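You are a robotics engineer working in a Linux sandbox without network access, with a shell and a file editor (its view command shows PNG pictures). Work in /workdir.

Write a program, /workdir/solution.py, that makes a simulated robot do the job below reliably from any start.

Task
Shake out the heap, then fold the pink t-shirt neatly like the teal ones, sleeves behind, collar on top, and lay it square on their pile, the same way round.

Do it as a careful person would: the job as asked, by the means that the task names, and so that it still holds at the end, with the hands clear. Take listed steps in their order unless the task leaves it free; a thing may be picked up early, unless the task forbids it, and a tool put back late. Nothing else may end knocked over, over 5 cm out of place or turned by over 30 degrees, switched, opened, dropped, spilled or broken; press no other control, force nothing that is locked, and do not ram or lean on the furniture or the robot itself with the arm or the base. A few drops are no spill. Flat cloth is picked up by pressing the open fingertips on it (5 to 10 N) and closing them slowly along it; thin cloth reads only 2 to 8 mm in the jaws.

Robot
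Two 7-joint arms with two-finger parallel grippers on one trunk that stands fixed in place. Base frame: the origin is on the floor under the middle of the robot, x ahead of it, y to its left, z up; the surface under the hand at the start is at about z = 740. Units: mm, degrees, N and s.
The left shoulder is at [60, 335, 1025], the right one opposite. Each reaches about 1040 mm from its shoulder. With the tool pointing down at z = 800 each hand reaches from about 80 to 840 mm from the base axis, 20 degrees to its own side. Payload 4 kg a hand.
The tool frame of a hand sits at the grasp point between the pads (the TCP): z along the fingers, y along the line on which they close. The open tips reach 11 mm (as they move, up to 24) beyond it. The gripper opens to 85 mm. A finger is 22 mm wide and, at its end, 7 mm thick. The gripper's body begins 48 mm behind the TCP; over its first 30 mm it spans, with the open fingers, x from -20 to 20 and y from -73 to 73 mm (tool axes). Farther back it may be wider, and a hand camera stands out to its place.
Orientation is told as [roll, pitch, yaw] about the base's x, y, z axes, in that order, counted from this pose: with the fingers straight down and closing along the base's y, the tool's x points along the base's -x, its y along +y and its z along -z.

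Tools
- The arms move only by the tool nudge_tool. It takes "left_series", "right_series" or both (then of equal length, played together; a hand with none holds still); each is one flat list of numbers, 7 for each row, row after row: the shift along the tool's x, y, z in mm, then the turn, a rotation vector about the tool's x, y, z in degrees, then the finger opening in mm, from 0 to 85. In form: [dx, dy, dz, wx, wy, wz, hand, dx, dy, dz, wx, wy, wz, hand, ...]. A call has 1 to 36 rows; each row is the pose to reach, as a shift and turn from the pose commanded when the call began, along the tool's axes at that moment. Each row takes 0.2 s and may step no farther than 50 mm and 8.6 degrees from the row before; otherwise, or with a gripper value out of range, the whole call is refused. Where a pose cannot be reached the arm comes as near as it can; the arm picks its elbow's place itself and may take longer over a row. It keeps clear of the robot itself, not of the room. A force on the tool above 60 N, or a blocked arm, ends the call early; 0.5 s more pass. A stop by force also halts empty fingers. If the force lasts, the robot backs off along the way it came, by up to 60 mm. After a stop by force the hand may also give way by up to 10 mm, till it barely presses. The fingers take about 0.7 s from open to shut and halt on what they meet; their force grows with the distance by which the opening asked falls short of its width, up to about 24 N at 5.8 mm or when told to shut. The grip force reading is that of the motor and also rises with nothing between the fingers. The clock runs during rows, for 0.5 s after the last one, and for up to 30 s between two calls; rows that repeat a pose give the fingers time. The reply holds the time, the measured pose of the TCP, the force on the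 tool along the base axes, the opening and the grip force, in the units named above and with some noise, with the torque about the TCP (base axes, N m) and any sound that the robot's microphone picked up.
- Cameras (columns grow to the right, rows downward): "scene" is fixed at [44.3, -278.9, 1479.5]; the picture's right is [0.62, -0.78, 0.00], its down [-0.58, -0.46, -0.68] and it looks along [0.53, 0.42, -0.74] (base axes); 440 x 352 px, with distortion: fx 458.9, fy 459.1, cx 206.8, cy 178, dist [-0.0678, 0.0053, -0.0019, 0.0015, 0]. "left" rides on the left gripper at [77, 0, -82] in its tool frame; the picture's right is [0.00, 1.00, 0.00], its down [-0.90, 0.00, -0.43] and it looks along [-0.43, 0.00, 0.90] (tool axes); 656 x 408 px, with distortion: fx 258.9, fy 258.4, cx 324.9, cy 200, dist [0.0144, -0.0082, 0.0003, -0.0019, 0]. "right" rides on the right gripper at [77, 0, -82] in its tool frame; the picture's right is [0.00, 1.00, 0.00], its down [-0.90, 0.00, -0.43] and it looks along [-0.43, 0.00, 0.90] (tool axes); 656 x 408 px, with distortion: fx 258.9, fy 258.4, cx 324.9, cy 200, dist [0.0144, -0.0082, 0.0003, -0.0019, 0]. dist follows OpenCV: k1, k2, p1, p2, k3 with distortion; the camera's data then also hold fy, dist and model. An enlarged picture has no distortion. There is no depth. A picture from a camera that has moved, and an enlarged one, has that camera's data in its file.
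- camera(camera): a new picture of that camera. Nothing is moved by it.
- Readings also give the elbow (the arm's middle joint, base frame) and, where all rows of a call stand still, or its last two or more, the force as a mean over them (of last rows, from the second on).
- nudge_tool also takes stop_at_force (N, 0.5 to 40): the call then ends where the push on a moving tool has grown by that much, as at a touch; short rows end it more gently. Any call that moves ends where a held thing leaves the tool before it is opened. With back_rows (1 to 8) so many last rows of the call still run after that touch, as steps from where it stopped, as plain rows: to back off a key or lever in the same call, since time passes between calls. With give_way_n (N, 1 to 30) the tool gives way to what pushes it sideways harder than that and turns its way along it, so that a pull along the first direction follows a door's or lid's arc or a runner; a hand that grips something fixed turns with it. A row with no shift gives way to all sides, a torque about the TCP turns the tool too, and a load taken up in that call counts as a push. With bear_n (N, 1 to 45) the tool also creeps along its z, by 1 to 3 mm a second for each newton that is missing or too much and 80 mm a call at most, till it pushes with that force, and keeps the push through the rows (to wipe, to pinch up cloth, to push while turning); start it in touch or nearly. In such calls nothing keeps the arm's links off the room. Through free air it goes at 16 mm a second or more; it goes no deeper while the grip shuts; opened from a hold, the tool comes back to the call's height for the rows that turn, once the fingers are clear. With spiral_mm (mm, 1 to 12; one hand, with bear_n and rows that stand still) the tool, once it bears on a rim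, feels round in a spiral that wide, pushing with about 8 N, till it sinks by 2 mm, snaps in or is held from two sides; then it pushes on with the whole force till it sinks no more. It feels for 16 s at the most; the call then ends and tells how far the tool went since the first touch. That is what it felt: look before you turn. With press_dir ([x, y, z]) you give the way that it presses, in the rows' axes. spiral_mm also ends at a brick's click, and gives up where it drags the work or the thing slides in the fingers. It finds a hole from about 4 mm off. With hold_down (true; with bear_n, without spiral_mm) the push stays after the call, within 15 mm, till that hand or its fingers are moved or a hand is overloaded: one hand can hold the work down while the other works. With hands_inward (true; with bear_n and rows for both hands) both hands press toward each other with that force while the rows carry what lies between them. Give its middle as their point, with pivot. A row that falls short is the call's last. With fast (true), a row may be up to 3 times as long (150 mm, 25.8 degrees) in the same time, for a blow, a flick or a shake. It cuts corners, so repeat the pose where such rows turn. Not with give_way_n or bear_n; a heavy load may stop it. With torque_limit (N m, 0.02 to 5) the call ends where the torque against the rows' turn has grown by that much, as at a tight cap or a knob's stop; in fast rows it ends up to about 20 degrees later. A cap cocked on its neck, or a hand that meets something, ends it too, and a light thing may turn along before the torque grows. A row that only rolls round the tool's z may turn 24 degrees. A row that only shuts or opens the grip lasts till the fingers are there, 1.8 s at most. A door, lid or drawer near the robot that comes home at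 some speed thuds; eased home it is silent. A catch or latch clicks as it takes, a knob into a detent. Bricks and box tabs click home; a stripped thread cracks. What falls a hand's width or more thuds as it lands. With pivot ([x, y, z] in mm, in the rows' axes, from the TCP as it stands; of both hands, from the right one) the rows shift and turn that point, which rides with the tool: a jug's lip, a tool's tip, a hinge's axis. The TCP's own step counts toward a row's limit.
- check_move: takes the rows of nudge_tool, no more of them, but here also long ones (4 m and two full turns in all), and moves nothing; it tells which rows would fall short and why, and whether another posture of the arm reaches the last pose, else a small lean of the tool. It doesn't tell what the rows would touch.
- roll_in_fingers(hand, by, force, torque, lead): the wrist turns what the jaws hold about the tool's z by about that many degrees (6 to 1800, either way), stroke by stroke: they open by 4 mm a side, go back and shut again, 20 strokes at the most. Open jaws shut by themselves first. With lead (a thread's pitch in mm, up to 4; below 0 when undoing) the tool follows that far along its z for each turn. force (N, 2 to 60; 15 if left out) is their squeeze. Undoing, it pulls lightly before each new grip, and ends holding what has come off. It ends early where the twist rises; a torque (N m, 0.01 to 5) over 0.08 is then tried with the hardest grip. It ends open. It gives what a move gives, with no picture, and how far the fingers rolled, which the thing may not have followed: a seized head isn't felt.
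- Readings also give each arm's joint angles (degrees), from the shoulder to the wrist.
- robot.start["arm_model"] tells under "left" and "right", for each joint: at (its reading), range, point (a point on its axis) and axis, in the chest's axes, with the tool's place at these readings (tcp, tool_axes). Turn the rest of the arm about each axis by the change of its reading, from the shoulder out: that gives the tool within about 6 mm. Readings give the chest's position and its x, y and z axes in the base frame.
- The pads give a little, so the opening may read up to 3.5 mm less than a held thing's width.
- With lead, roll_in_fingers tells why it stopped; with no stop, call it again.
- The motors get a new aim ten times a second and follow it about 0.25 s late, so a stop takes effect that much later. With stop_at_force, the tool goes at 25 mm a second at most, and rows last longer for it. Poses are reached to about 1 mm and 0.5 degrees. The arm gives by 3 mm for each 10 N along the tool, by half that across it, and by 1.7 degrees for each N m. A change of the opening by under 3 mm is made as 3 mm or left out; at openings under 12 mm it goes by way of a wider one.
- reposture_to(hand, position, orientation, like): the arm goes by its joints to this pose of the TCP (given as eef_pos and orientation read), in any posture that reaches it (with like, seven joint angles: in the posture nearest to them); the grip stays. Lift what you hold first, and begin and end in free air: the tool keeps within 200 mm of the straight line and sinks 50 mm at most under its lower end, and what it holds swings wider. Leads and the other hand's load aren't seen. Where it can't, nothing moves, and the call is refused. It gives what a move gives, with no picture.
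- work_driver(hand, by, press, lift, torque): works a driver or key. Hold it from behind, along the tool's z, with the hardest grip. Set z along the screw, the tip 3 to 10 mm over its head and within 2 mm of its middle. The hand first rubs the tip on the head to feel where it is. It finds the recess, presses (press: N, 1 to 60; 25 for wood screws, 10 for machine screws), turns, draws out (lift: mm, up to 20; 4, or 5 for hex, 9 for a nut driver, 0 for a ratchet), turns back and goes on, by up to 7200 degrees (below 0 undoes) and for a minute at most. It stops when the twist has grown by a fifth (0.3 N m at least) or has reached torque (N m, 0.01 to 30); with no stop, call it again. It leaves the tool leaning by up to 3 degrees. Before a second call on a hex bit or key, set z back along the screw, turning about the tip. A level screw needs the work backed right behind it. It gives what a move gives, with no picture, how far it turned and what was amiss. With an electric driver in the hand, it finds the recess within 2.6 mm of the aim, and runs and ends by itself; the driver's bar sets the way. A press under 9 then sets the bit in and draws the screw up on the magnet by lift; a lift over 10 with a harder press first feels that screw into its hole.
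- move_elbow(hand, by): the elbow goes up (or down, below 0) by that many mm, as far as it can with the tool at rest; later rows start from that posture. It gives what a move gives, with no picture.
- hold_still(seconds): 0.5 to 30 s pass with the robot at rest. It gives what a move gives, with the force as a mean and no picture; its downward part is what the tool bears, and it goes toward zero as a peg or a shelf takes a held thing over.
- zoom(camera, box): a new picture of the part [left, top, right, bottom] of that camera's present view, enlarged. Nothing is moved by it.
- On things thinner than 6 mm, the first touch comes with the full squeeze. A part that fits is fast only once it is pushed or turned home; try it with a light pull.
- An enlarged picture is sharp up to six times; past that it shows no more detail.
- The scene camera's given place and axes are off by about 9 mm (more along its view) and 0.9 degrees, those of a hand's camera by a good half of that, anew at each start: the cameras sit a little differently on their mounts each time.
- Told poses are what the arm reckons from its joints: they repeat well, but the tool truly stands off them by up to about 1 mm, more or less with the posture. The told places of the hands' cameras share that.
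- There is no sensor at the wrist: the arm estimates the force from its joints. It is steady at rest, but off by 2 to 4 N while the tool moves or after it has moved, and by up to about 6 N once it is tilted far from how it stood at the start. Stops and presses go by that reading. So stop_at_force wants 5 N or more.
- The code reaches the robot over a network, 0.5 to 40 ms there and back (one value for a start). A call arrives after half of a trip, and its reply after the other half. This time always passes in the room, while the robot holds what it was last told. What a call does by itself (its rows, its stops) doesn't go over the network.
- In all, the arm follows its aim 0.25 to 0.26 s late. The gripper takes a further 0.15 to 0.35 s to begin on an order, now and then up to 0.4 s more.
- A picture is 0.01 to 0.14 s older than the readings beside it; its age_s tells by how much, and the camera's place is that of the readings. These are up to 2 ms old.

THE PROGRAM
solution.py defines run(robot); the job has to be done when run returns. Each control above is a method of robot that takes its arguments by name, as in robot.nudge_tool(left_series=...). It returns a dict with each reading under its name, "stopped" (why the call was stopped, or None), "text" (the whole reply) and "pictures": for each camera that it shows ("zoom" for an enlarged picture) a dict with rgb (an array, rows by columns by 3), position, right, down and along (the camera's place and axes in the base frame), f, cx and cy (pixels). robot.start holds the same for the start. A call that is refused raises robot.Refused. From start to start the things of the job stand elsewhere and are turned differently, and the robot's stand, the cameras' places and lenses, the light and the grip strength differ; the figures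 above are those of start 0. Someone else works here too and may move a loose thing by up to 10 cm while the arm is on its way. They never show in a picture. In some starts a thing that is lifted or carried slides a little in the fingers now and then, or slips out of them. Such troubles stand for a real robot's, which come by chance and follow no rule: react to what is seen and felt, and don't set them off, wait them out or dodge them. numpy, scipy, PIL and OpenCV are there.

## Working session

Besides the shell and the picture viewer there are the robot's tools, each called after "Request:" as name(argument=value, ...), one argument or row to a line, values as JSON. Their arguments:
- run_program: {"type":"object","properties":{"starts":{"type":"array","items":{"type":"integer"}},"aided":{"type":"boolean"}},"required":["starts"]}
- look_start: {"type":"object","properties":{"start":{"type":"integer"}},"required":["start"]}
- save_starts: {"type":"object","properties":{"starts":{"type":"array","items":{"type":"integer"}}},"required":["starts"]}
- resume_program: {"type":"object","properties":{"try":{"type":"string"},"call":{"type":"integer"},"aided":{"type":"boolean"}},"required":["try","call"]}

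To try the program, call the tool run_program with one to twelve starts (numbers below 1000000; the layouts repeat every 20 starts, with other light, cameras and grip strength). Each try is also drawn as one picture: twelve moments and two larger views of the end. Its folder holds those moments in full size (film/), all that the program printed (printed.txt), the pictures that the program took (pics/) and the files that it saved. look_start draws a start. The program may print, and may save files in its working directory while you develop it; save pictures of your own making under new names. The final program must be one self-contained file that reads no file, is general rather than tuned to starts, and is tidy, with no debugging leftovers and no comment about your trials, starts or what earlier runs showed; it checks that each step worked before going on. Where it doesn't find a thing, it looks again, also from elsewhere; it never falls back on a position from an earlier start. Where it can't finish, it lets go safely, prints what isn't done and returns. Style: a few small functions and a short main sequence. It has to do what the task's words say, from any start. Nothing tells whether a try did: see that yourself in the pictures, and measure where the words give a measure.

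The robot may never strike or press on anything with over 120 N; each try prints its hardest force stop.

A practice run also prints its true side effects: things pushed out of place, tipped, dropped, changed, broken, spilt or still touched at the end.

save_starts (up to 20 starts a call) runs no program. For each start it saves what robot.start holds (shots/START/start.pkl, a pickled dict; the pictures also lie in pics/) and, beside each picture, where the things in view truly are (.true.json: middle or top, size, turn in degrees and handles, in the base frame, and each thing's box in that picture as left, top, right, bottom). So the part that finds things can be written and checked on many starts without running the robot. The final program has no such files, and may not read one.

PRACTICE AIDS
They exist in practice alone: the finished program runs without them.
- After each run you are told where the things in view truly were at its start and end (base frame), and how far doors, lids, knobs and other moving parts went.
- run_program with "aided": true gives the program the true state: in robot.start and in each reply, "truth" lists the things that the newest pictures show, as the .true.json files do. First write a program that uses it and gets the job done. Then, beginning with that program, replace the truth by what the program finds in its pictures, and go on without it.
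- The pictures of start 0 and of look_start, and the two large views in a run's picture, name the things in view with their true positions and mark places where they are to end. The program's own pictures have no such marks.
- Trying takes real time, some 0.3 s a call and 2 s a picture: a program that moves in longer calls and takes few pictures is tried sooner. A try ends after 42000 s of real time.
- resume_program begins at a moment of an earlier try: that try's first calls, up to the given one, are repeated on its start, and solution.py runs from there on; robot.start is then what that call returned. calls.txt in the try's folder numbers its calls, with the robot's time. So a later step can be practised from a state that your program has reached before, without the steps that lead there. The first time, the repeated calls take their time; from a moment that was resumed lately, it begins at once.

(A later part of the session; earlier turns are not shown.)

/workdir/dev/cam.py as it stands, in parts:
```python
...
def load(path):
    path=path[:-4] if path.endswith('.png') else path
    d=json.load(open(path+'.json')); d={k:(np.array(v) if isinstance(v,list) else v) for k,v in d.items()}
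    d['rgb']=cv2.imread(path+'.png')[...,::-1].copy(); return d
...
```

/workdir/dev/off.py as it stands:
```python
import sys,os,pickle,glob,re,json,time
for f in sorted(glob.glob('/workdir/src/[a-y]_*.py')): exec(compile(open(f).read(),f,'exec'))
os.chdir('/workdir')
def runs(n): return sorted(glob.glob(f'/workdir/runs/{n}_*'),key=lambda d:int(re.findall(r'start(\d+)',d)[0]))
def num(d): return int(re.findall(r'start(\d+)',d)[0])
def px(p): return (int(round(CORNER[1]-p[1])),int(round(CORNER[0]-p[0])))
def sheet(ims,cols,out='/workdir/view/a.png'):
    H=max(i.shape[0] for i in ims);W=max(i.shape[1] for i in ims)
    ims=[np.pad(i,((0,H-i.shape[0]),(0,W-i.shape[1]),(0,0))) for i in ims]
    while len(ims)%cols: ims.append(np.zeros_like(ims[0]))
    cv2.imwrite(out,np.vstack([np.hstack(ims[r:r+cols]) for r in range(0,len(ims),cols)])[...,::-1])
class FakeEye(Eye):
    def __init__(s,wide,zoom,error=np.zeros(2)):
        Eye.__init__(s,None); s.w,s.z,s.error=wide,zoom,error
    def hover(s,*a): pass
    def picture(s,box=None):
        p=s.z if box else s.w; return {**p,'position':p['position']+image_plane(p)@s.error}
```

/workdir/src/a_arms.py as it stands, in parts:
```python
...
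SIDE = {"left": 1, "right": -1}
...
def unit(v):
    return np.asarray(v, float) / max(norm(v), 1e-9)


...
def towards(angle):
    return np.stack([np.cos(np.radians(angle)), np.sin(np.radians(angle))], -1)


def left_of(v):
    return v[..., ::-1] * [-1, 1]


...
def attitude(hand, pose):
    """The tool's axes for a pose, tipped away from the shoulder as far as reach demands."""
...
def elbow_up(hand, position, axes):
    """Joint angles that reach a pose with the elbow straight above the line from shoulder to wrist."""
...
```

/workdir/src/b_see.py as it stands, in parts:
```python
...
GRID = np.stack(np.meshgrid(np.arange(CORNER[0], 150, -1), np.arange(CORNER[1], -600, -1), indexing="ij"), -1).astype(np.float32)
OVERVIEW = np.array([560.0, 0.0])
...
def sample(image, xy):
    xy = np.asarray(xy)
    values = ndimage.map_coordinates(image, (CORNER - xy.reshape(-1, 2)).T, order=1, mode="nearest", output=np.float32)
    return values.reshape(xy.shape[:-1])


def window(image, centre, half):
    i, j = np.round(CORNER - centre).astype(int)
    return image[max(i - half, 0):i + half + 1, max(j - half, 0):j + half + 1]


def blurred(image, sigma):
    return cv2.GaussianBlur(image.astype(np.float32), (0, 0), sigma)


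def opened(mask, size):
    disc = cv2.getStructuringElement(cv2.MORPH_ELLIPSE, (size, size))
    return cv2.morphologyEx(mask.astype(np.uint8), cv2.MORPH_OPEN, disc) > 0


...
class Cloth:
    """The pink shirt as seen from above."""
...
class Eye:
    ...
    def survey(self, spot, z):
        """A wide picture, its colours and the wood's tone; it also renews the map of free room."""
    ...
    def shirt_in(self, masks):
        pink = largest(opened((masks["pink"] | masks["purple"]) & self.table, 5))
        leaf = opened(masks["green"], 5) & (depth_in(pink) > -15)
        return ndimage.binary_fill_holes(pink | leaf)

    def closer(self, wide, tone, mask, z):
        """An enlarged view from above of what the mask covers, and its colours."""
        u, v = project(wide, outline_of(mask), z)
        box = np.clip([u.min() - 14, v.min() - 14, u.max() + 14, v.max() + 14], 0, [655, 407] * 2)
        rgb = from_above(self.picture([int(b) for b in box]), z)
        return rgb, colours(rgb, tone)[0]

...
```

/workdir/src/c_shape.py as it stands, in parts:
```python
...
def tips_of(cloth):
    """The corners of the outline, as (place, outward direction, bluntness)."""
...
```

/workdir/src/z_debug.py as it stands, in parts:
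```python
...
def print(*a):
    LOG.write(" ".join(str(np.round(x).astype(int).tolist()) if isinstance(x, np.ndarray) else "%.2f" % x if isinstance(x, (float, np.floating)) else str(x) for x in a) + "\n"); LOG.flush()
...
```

View /workdir/view/a.png

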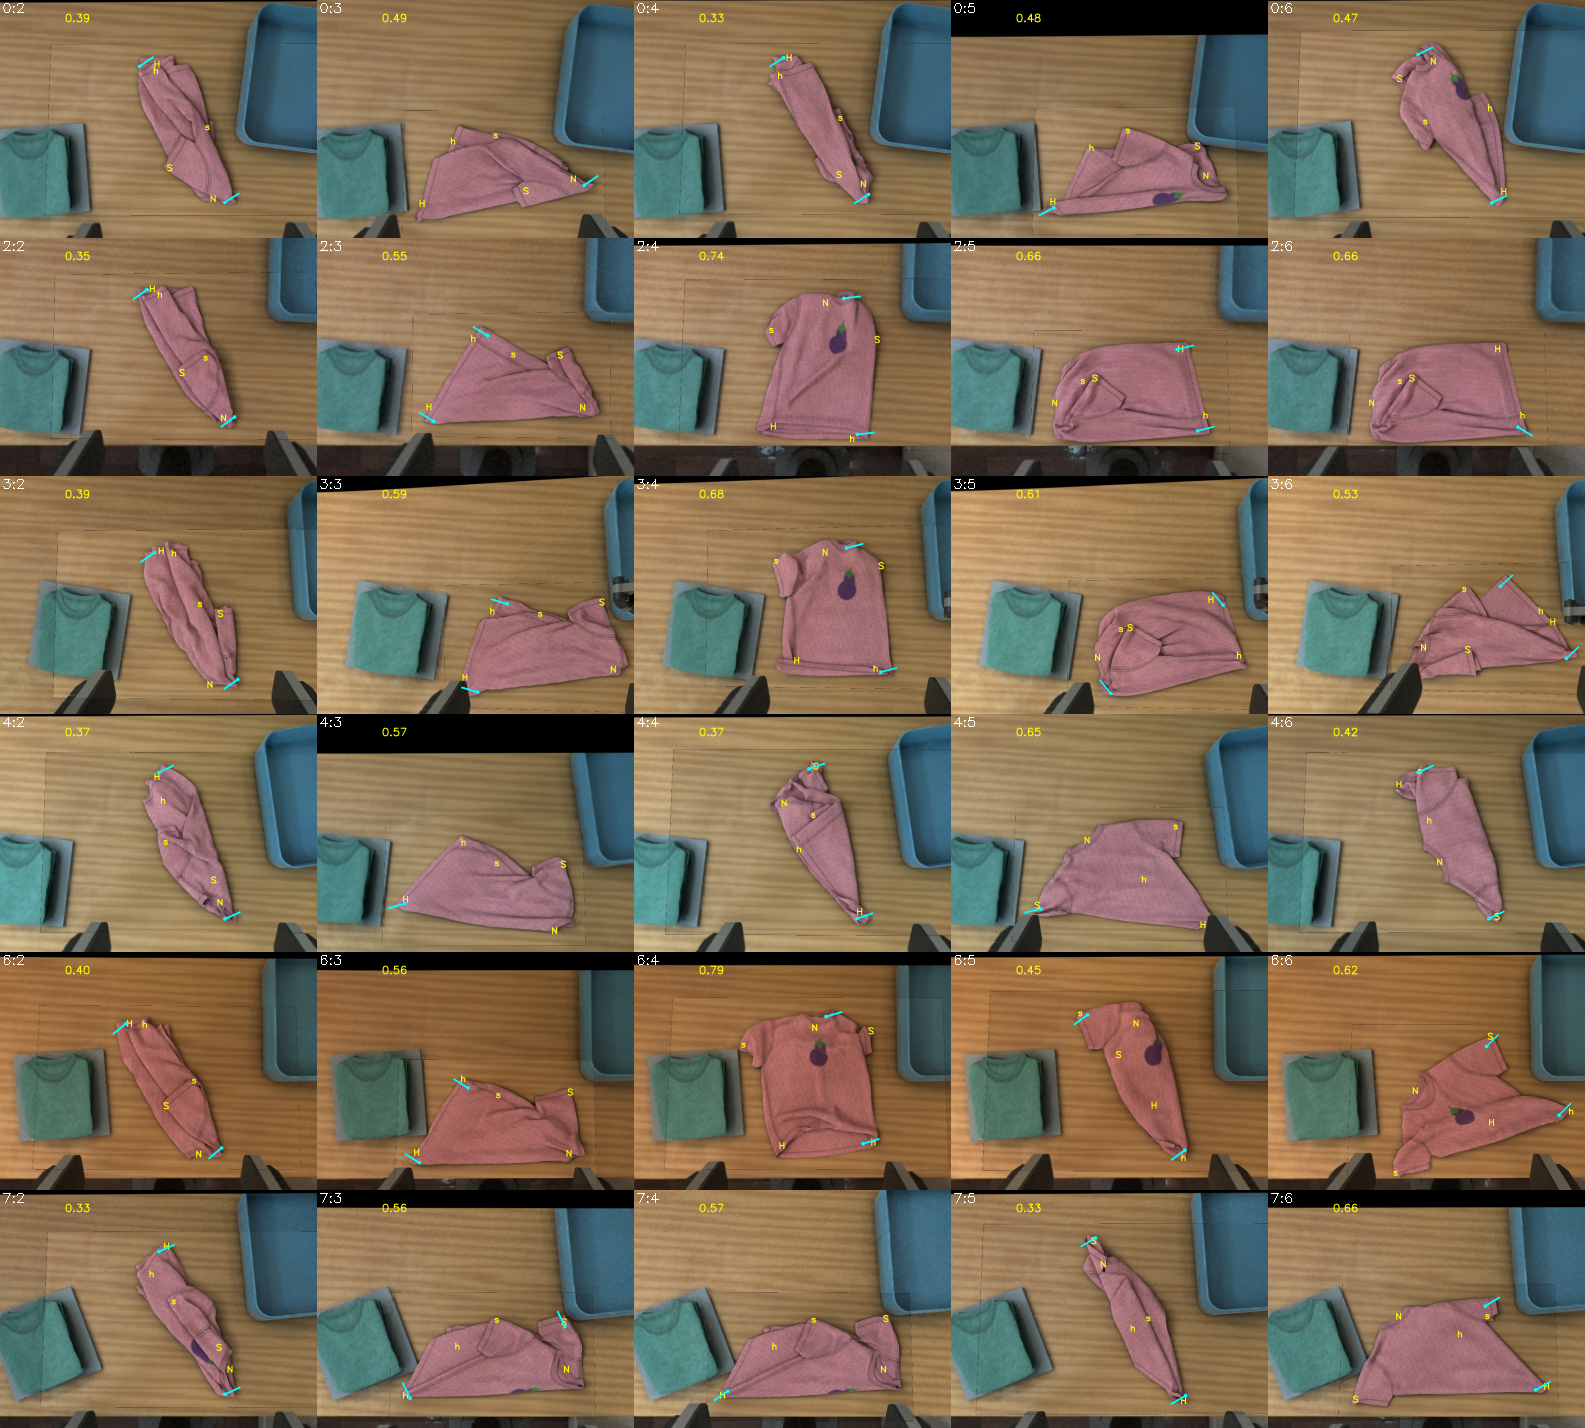

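```bash
cd /workdir; python3 dev/looks.py 017 0.33 2,3,4,5,6,7 1 1,8,9,10,11; cp view/a.png view/b.png; python3 dev/looks.py 017 0.33 7,8,9,10 1 0,2,4,6,8; python3 - <<'E'
import pickle
s=pickle.load(open('shots/0/start.pkl','rb'))
m=s['arm_model']['right']
print([ (j['range']) for j in m['joints']] if 'joints' in m else m)
E
grep -E "r\[" runs/017_start5/log.txt | tail -7 | sed -E 's/real[0-9]+//; s/STOP.*now//; s/l\[.*q7=-?[0-9]+ r/r/' | cut -c1-150; grep -E "r\[" runs/017_start1/log.txt | tail -9 | sed -E 's/real[0-9]+//; s/STOP.*now//; s/l\[.*q7=-?[0-9]+ r/r/' | cut -c1-150
```

```text
{'at': [-6.3, 20.17, -45.09, 85.57, 14.35, 80.2, 140.57], 'range': [[-175.0, 175.0], [-126.0, 126.0], [-175.0, 175.0], [2.0, 145.0], [-175.0, 175.0], [-117.0, 117.0], [-175.0, 175.0]], 'point': [[60.0, -330.0, -128.4], [59.4, -335.3, 0.0], [130.8, -349.6, 197.5], [199.2, -352.7, 396.5], [354.0, -217.1, 362.6], [434.5, -150.7, 344.6], [434.4, -150.5, 177.1]], 'axis': [[0.0, 0.0, 1.0], [0.1097, 0.994, 0.0], [-0.3427, 0.0378, -0.9387], [-0.5834, 0.7746, 0.2442], [-0.7607, -0.6265, 0.1701], [-0.6357, 0.7719, -0.0001], [-0.0001, 0.0, 1.0]], 'slides': [False, False, False, False, False, False, False], 'tcp': [434.4, -150.5, 35.1], 'tool_axes': [[-1.0, -0.0008, -0.0001], [-0.0008, 1.0, 0.0], [0.0001, 0.0, -1.0]]}
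  #29 nud t69+3.1   r[329, -197, 764] w2.6 F[-1, 2, 7] e-239 q7=4
  #30 nud t72+3.1   r[520, -244, 1200] w2.3 F[1, 2, 2] e-327 q7=78
  #31 nud t75+2.9   l r[520, -290, 1200] w2.3 F[0, 3, 0] e-339 q7=84
  #32 nud t76+1.7   r[518, -282, 1205] w2.3 F[-2, 3, 2] e-336 q7=83
  #33 nud t78+1.4   r[708, -267, 1190] w2.3 F[0, 2, 1] e-321 q7=79
  #34 nud t82+3.8   r[580, -253, 1082] w2.3 F[1, 2, 0] e-455 q7=47
  #35 nud t83+1.0   r[579, -243, 1047] w2.3 F[1, 1, 2] e-455 q7=44
  #48 nud t126+2.6   r[346, -318, 766] w3.5 F[3, -3, 12] e-330 q7=55
  #49 nud t129+3.1   r[520, -177, 1200] w3.5 F[-2, 0, -1] e-302 q7=70
  #50 nud t131+2.1   l r[520, -207, 1200] w3.5 F[-1, 2, 0] e-312 q7=74
  #51 nud t133+1.9   r[520, -199, 1200] w3.5 F[1, 1, -2] e-310 q7=72
  #52 nud t134+1.2   r[729, -239, 1191] w3.5 F[1, -2, -2] e-313 q7=82
  #53 nud t138+4.1   r[329, -240, 776] w3.5 F[-1, 0, 0] e-267 q7=60
  #54 nud t146+7.3   r[294, -240, 867] w23.5 F[-2, 0, -1] e-501 q7=-1
  #56 nud t148+1.2   r[294, -256, 936] w23.5 F[0, -2, -2] e-552 q7=11
  #57 nud t150+1.6   r[293, -251, 962] w40.5 F[2, 1, -4] e-554 q7=13
```

View /workdir/view/b.png

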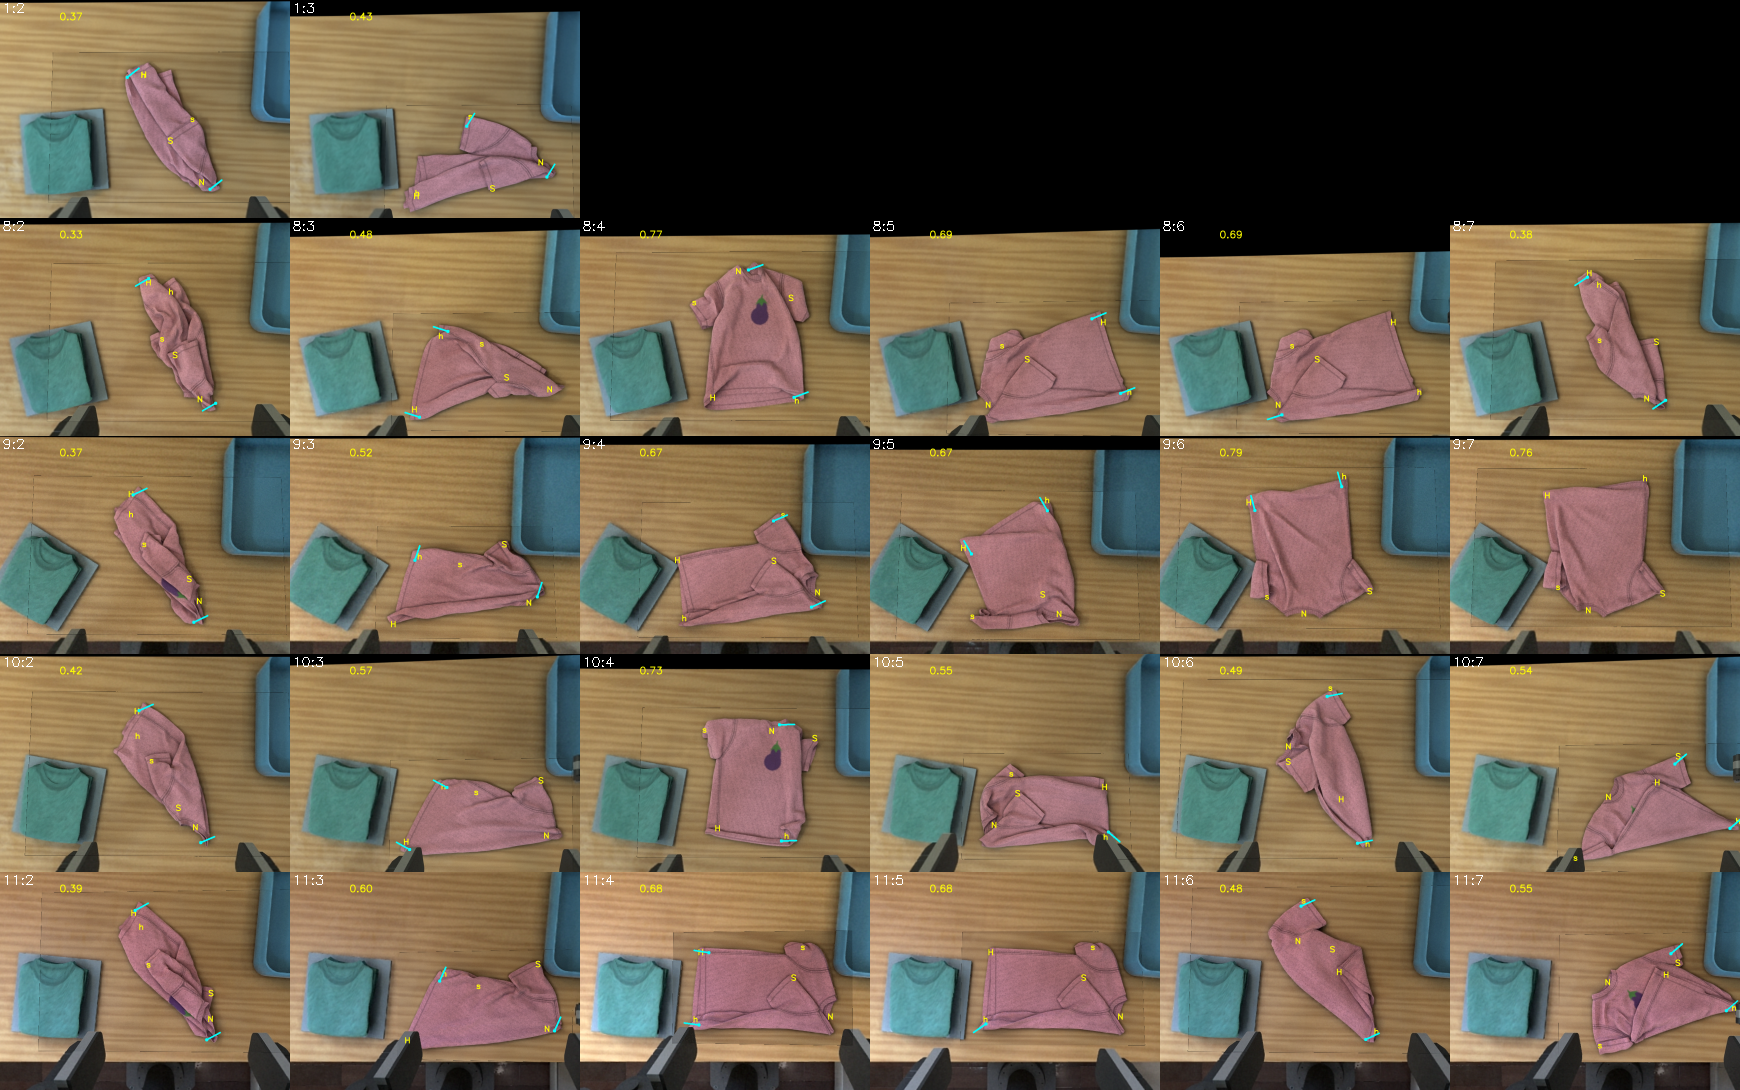

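View /workdir/view/a.png

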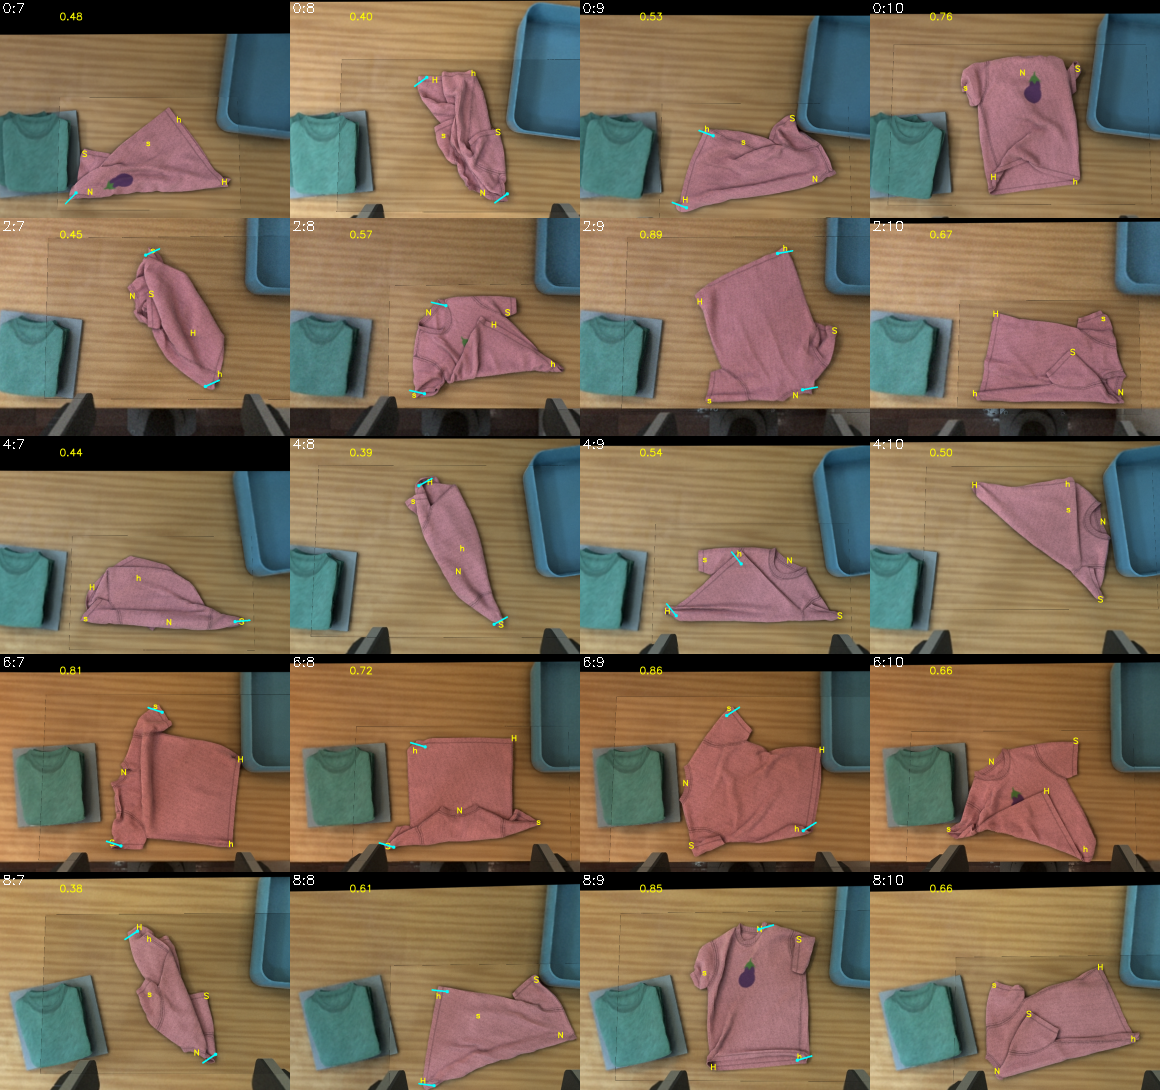

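```bash
cd /workdir; cat > dev/load.py <<'E'
exec(open('/workdir/dev/off.py').read())
def load(d,k):
    L=pickle.load(open(f'{d}/look{k}.pkl','rb')); e=FakeEye(L['wide'],L['zoom'],L['error'])
    wide,masks,tone=e.survey(OVERVIEW,L['z']); rgb,masks=e.closer(wide,tone,e.shirt_in(masks),L['z']); m=e.shirt_in(masks)
    c=Cloth(rgb,m,opened(masks['purple'],7)&m); c.rgb=rgb; c.truth=L['truth']; c.eye=e; c.things=L['things']; return c
def crop(c,im,half=270):
    return window(im,c.centre,half)
def bright(c): return np.clip(c.rgb*(190/np.median(c.rgb[c.mask].max(-1))),0,255).astype(np.uint8)
def looks(run):
    for d in runs(run):
        for k in range(1,40):
            if os.path.exists(f'{d}/look{k}.pkl'): yield d,k
E
python3 - <<'E'
exec(open('/workdir/dev/load.py').read())
ims=[]
for s,k in ((2,3),(2,5),(9,6),(8,9),(11,4),(6,3)):
    c=load(f'runs/017_start{s}',k); ims.append(crop(c,bright(c),260))
sheet(ims,3)
for d in runs('017'):
    prev={}
    for l in open(d+'/log.txt'):
        for h,x,y,z,e,q in re.findall(r'([lr])\[(-?\d+), (-?\d+), (-?\d+)\] w\S+ F\[.*?\] e(-?\d+) q7=(-?\d+)',l):
            H='left' if h=='l' else 'right'; p=np.array([x,y,z],float); ax=attitude(H,[*p,180,0,0]); Q=elbow_up(H,p,ax)
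            ey=SIDE[H]*(335+421*np.sin(np.radians(Q[1]))*np.sin(np.radians(-Q[0]))); dev=SIDE[H]*(int(e)-ey)
            if ' nud ' in l and h in prev and abs(dev-prev[h][0])>75: print(num(d),l.split()[0],l.split()[2],h,prev[h][1:],'->',p.astype(int).tolist(),e,q,'dev',int(prev[h][0]),int(dev),'short' if 'reach' in l else '')
            prev[h]=(dev,p.astype(int).tolist(),int(q))
E
```

```text
1 #54 t146+7.3 r ([329, -240, 776], 60) -> [294, -240, 867] -501 -1 dev 1 195 
3 #58 t146+1.8 r ([304, -242, 866], -143) -> [304, -282, 960] -281 -88 dev 64 -56 
3 #78 t196+1.0 r ([331, -348, 865], 91) -> [331, -347, 960] -310 116 dev 62 -25 
3 #140 t344+1.1 r ([342, -405, 865], 91) -> [341, -405, 959] -355 117 dev 90 12 
3 #156 t406+9.2 r ([697, -301, 1192], 75) -> [305, -232, 777] -495 -41 dev 16 238 
5 #34 t82+3.8 r ([708, -267, 1190], 79) -> [580, -253, 1082] -455 47 dev 12 153 
7 #35 t89+9.4 l ([310, 214, 777], -110) -> [275, 210, 866] 402 -176 dev -11 105 
7 #50 t134+2.8 l ([308, 226, 844], -41) -> [308, 225, 934] 286 21 dev 62 -36 
8 #75 t183+1.0 r ([336, -361, 866], 92) -> [337, -359, 960] -321 116 dev 64 -15 
8 #135 t344+5.8 r ([330, -237, 776], -81) -> [296, -237, 866] -394 -150 dev 0 90 
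10 #37 t86+1.1 r ([318, -370, 865], 91) -> [319, -370, 959] -301 115 dev 49 -34 
10 #55 t141+1.0 r ([283, -157, 866], -126) -> [284, -223, 961] -402 -133 dev -12 62 
```

View /workdir/view/a.png

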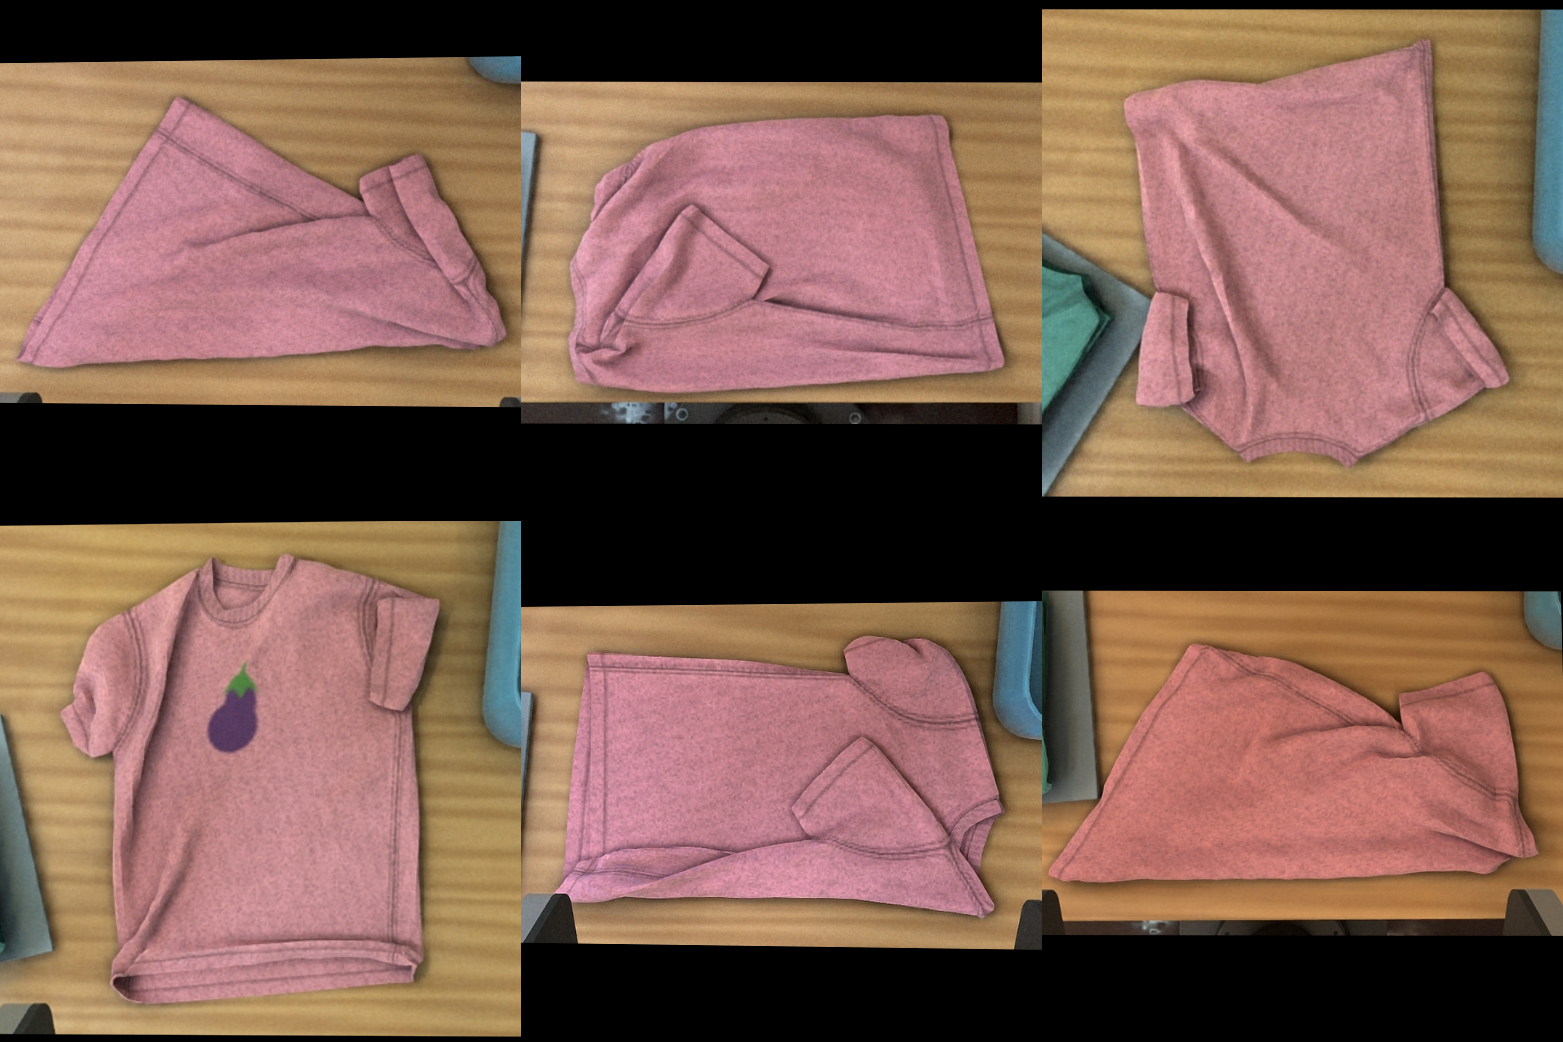

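```bash
cd /workdir; cat > /tmp/h.py <<'E'
exec(open('/workdir/dev/load.py').read())
D={}
for d,k in looks('017'):
    if k==1: continue
    c=load(d,k); c.rgb=bright(c); c.eye=None
    D[num(d),k]=dict(rgb=cv2.imencode('.jpg',c.rgb,[cv2.IMWRITE_JPEG_QUALITY,97])[1],mask=np.packbits(c.mask),motif=np.packbits(c.motif),truth=c.truth)
pickle.dump(D,open('/workdir/dev/d017.pkl','wb'))
E
time python3 /tmp/h.py
cat >> dev/load.py <<'E'
def quick(e):
    sh=GRID.shape[:2]; un=lambda b:np.unpackbits(b)[:sh[0]*sh[1]].reshape(sh)>0
    rgb=cv2.imdecode(e['rgb'],1); c=Cloth(rgb,un(e['mask']),un(e['motif'])); c.rgb=rgb; c.truth=e['truth']; return c
E
cat > /tmp/h2.py <<'E'
exec(open('/workdir/dev/load.py').read())
D=pickle.load(open('dev/d017.pkl','rb'))
def stitch(c,p,q,inward):
    t=np.linspace(0.1,0.9,200)[:,None]; line=p+t*(q-p)
    line=line-ndimage.gaussian_filter1d(sample(c.depth,line),6)[:,None]*inward
    band=sample(c.light,line[:,None]+np.arange(0,44)[:,None]*inward)
    band=ndimage.gaussian_filter(band,(9,0.8))
    ridge=np.minimum(band[:,:-8],band[:,8:])-band[:,4:-4]
    return np.median(ridge[:,6:18].max(1)), np.median(ridge[:,6:18].argmax(1))+10
rows=[]
for key,e in D.items():
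    c=quick(e); tips=tips_of(c); H,h=(np.array(p[:2]) for p in c.truth['own_corners'][:2])
    for a,b in itertools.combinations(tips,2):
        p,q=a[0],b[0]; L=norm(p-q)
        if not 190<L<350: continue
        inward=unit(left_of(p-q)); inward*=np.sign(inward@(c.centre-p))
        dev=sample(c.depth,p+np.linspace(0,1,30)[:,None]*(q-p))
        if abs(dev).max()>32: continue
        lab=min(max(norm(p-H),norm(q-h)),max(norm(p-h),norm(q-H)))
        rows.append((key,lab,L,abs(dev).max(),*stitch(c,p,q,inward),a[2],b[2]))
rows.sort(key=lambda r:-r[4])
for r in rows:
    if r[1]<90 or r[4]>0.025: print(r[0],'HEM' if r[1]<90 else '   ','lab%d L%d dev%d st%.3f at%d b%.2f %.2f'%r[1:])
print(len(rows))
E
time python3 /tmp/h2.py
```

```text
(10, 6)     lab110 L243 dev20 st0.576 at19 b0.34 0.30
(3, 10)     lab141 L276 dev9 st0.208 at15 b0.35 0.28
(0, 3)     lab324 L321 dev26 st0.165 at17 b0.30 0.38
(6, 8) HEM lab33 L288 dev8 st0.163 at15 b0.40 0.29
(6, 4) HEM lab34 L271 dev12 st0.155 at15 b0.31 0.40
(8, 6) HEM lab34 L251 dev15 st0.153 at16 b0.28 0.28
(8, 5) HEM lab33 L254 dev15 st0.153 at16 b0.29 0.28
(6, 7) HEM lab9 L275 dev4 st0.152 at16 b0.32 0.35
(6, 8) HEM lab23 L321 dev29 st0.151 at15 b0.39 0.29
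(11, 3) HEM lab30 L202 dev7 st0.151 at15 b0.39 0.24
(7, 9) HEM lab13 L296 dev10 st0.150 at15 b0.30 0.28
(8, 4) HEM lab36 L303 dev15 st0.150 at16 b0.34 0.33
(8, 8) HEM lab29 L316 dev15 st0.150 at15 b0.30 0.31
(3, 7)     lab137 L190 dev1 st0.149 at16 b0.45 0.30
(0, 10) HEM lab50 L274 dev13 st0.149 at14 b0.35 0.39
(0, 9) HEM lab35 L254 dev8 st0.148 at15 b0.34 0.33
(7, 4) HEM lab58 L228 dev21 st0.148 at15 b0.36 0.27
(8, 2)     lab319 L209 dev11 st0.147 at13 b0.35 0.33
(7, 3) HEM lab59 L226 dev19 st0.146 at15 b0.35 0.27
(10, 3) HEM lab30 L245 dev9 st0.146 at14 b0.39 0.22
(8, 3) HEM lab33 L297 dev21 st0.144 at14 b0.29 0.28
(8, 9) HEM lab28 L302 dev20 st0.144 at15 b0.37 0.34
(0, 4)     lab380 L199 dev11 st0.144 at15 b0.36 0.35
(9, 5) HEM lab42 L250 dev16 st0.144 at15 b0.42 0.29
(3, 7)     lab137 L295 dev13 st0.143 at16 b0.22 0.30
(7, 8) HEM lab13 L295 dev10 st0.143 at15 b0.30 0.29
(6, 7)     lab397 L197 dev14 st0.143 at19 b0.29 0.29
(7, 7) HEM lab13 L295 dev10 st0.142 at15 b0.30 0.30
(2, 10) HEM lab4 L254 dev14 st0.141 at15 b0.28 0.26
(3, 3) HEM lab51 L211 dev25 st0.141 at14 b0.42 0.29
(3, 6)     lab138 L298 dev15 st0.140 at16 b0.30 0.22
(7, 10) HEM lab13 L294 dev11 st0.140 at16 b0.31 0.28
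(9, 3) HEM lab29 L215 dev16 st0.138 at14 b0.35 0.27
(9, 5) HEM lab27 L294 dev20 st0.138 at15 b0.29 0.35
(4, 3) HEM lab31 L267 dev8 st0.137 at14 b0.33 0.27
(3, 9)     lab140 L302 dev4 st0.136 at16 b0.30 0.22
(6, 3) HEM lab33 L272 dev6 st0.136 at13 b0.35 0.24
(3, 3) HEM lab45 L255 dev20 st0.133 at14 b0.28 0.36
(8, 10) HEM lab26 L233 dev16 st0.133 at14 b0.26 0.29
(0, 5) HEM lab35 L213 dev21 st0.132 at14 b0.36 0.21
(0, 7) HEM lab47 L285 dev17 st0.130 at20 b0.24 0.29
(2, 9) HEM lab23 L308 dev13 st0.128 at14 b0.33 0.29
(2, 3) HEM lab41 L307 dev8 st0.126 at16 b0.30 0.25
(0, 4)     lab427 L263 dev29 st0.124 at15 b0.32 0.35
(2, 5) HEM lab49 L256 dev4 st0.123 at14 b0.30 0.34
(11, 4) HEM lab29 L242 dev5 st0.116 at15 b0.29 0.25
(11, 5) HEM lab35 L248 dev5 st0.116 at15 b0.30 0.24
(2, 6) HEM lab48 L255 dev2 st0.112 at14 b0.29 0.33
(0, 3) HEM lab51 L288 dev24 st0.111 at16 b0.30 0.23
(9, 4) HEM lab25 L208 dev13 st0.111 at16 b0.29 0.21
(2, 4) HEM lab44 L306 dev15 st0.105 at16 b0.33 0.29
(11, 5)     lab266 L265 dev28 st0.100 at11 b0.38 0.30
(11, 4)     lab258 L259 dev24 st0.097 at12 b0.38 0.29
(11, 7)     lab97 L262 dev30 st0.085 at16 b0.30 0.29
(3, 4) HEM lab57 L317 dev16 st0.083 at16 b0.33 0.29
(0, 5)     lab102 L317 dev29 st0.080 at15 b0.31 0.21
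(6, 4)     lab273 L262 dev19 st0.074 at16 b0.32 0.31
(11, 4)     lab333 L333 dev27 st0.073 at12 b0.29 0.42
(0, 4)     lab427 L200 dev26 st0.070 at15 b0.32 0.45
(3, 2)     lab206 L244 dev25 st0.069 at13 b0.35 0.35
(11, 5)     lab334 L333 dev28 st0.069 at12 b0.30 0.42
(6, 7)     lab362 L254 dev16 st0.067 at18 b0.36 0.29
(2, 8) HEM lab80 L225 dev29 st0.063 at13 b0.23 0.37
(4, 3)     lab236 L216 dev16 st0.063 at16 b0.33 0.42
(9, 7)     lab437 L204 dev13 st0.054 at14 b0.31 0.33
(9, 2)     lab369 L349 dev11 st0.050 at20 b0.32 0.42
(2, 7)     lab320 L202 dev27 st0.040 at11 b0.21 0.39
(4, 5)     lab401 L302 dev22 st0.036 at17 b0.34 0.28
(6, 9)     lab419 L275 dev22 st0.035 at15 b0.34 0.30
(6, 10)     lab395 L306 dev25 st0.034 at17 b0.33 0.27
(7, 6)     lab492 L233 dev8 st0.034 at17 b0.34 0.24
(4, 6)     lab338 L284 dev18 st0.032 at15 b0.35 0.28
(3, 2)     lab206 L196 dev30 st0.032 at16 b0.35 0.33
(0, 8)     lab383 L272 dev28 st0.032 at17 b0.40 0.44
(3, 5) HEM lab39 L208 dev4 st0.030 at15 b0.26 0.36
(2, 6)     lab418 L197 dev19 st0.026 at10 b0.40 0.35
(3, 5)     lab391 L204 dev21 st0.026 at13 b0.43 0.37
(0, 4)     lab255 L309 dev30 st0.026 at15 b0.26 0.40
(11, 2)     lab304 L315 dev27 st0.025 at19 b0.41 0.44
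(6, 9) HEM lab48 L253 dev10 st0.017 at15 b0.37 0.28
(10, 9) HEM lab28 L242 dev6 st0.011 at12 b0.34 0.35
(9, 7) HEM lab16 L314 dev6 st0.008 at19 b0.30 0.29
(9, 6) HEM lab17 L309 dev9 st0.004 at17 b0.34 0.26
(4, 10) HEM lab24 L299 dev19 st0.002 at15 b0.28 0.35
(10, 4) HEM lab38 L257 dev8 st-0.022 at14 b0.28 0.42
297
real	0m44.168s
user	0m40.555s
sys	0m2.204s

real	0m22.332s
user	0m19.599s
sys	0m2.196s
```

```bash
cd /workdir; ls runs/008_start4 runs/009_start4 | head -30; cat > /tmp/new.py <<'E'
PATTERN = dict(hem=[(0, 0), (0, 150)], side=[(10, 157), (245, 157)], sleeve=[(255, 195), (345, 235), (372, 175)],
               shoulder=[(380, 155), (420, 58)], neck=[(414, 42), (404, 20), (403, 0)])

def traced(corners, step=12):
    return np.concatenate([np.linspace(a, b, int(norm(np.subtract(a, b)) / step) + 2) for a, b in zip(corners, corners[1:])])

class Frame:
    def __init__(self, origin, turn):
        self.origin, self.turn, self.up = np.asarray(origin, float), turn, towards(turn)
    def __call__(self, points):
        points = np.asarray(points, float)
        return self.origin + points[..., :1] * self.up + points[..., 1:] * left_of(self.up)

from scipy.optimize import least_squares
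def pattern_fit(cloth):
    parts = {(name, side): traced(corners) * [1, side] for name, corners in PATTERN.items() for side in (1, -1)}
    points = np.concatenate(list(parts.values()))
    weight = np.concatenate([np.full(len(p), 3.0 if name in ("shoulder", "neck") else 1.0) for (name, _), p in parts.items()])
    depth = blurred(cloth.depth, 1.5)
    def misfit(v, soft):
        d = sample(depth, Frame(v[:2], v[2])(points))
        return np.sqrt(weight) * d / np.hypot(d, soft)
    fits = []
    for turn in range(0, 360, 20):
        v = [*(cloth.centre - 205 * towards(turn)), turn]
        for soft in (40, 10):
            fit = least_squares(misfit, v, diff_step=None, x_scale=(4, 4, 1), args=(soft,), max_nfev=25, jac=lambda v, soft: np.stack([(misfit(v + s, soft) - misfit(v - s, soft)) / (2 * s.sum()) for s in np.diag([1, 1, .3])], 1))
            v = fit.x
        fits.append((fit.cost, v))
    cost, v = min(fits, key=lambda f: f[0])
    frame = Frame(v[:2], v[2])
    return frame, {k: sample(depth, frame(p)) for k, p in parts.items()}, 2 * cost / weight.sum()
E
cat > /tmp/h3.py <<'E'
exec(open('/workdir/dev/load.py').read()); exec(open('/tmp/new.py').read())
D=pickle.load(open('dev/d017.pkl','rb')); ims=[]
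for key,e in D.items():
    c=quick(e)
    if c.area<103000: continue
    t0=time.time(); f,res,cost=pattern_fit(c); im=c.rgb.copy()
    for name,corners in PATTERN.items():
        for s in (1,-1): cv2.polylines(im,[np.array([px(p) for p in f(np.array(corners)*[1,s])])],False,(0,255,255),2)
    im=crop(c,im,280).copy(); cv2.putText(im,f'{key} {cost:.2f} a{c.area//1000} m{c.motif.sum()}',(5,30),0,0.9,(255,255,255),2); ims.append(cv2.resize(im,None,fx=.55,fy=.55,interpolation=cv2.INTER_AREA))
print(time.time()-t0); sheet(ims,6)
E
python3 /tmp/h3.py
```

```text
runs/008_start4:
calls.txt
film
film.png
log.txt
look1.png
pics
printed.txt
solution.py

runs/009_start4:
c0.png
c1.png
c2.png
calls.txt
film
film.png
log.txt
look1.png
pics
printed.txt
solution.py
0.7204325199127197
```

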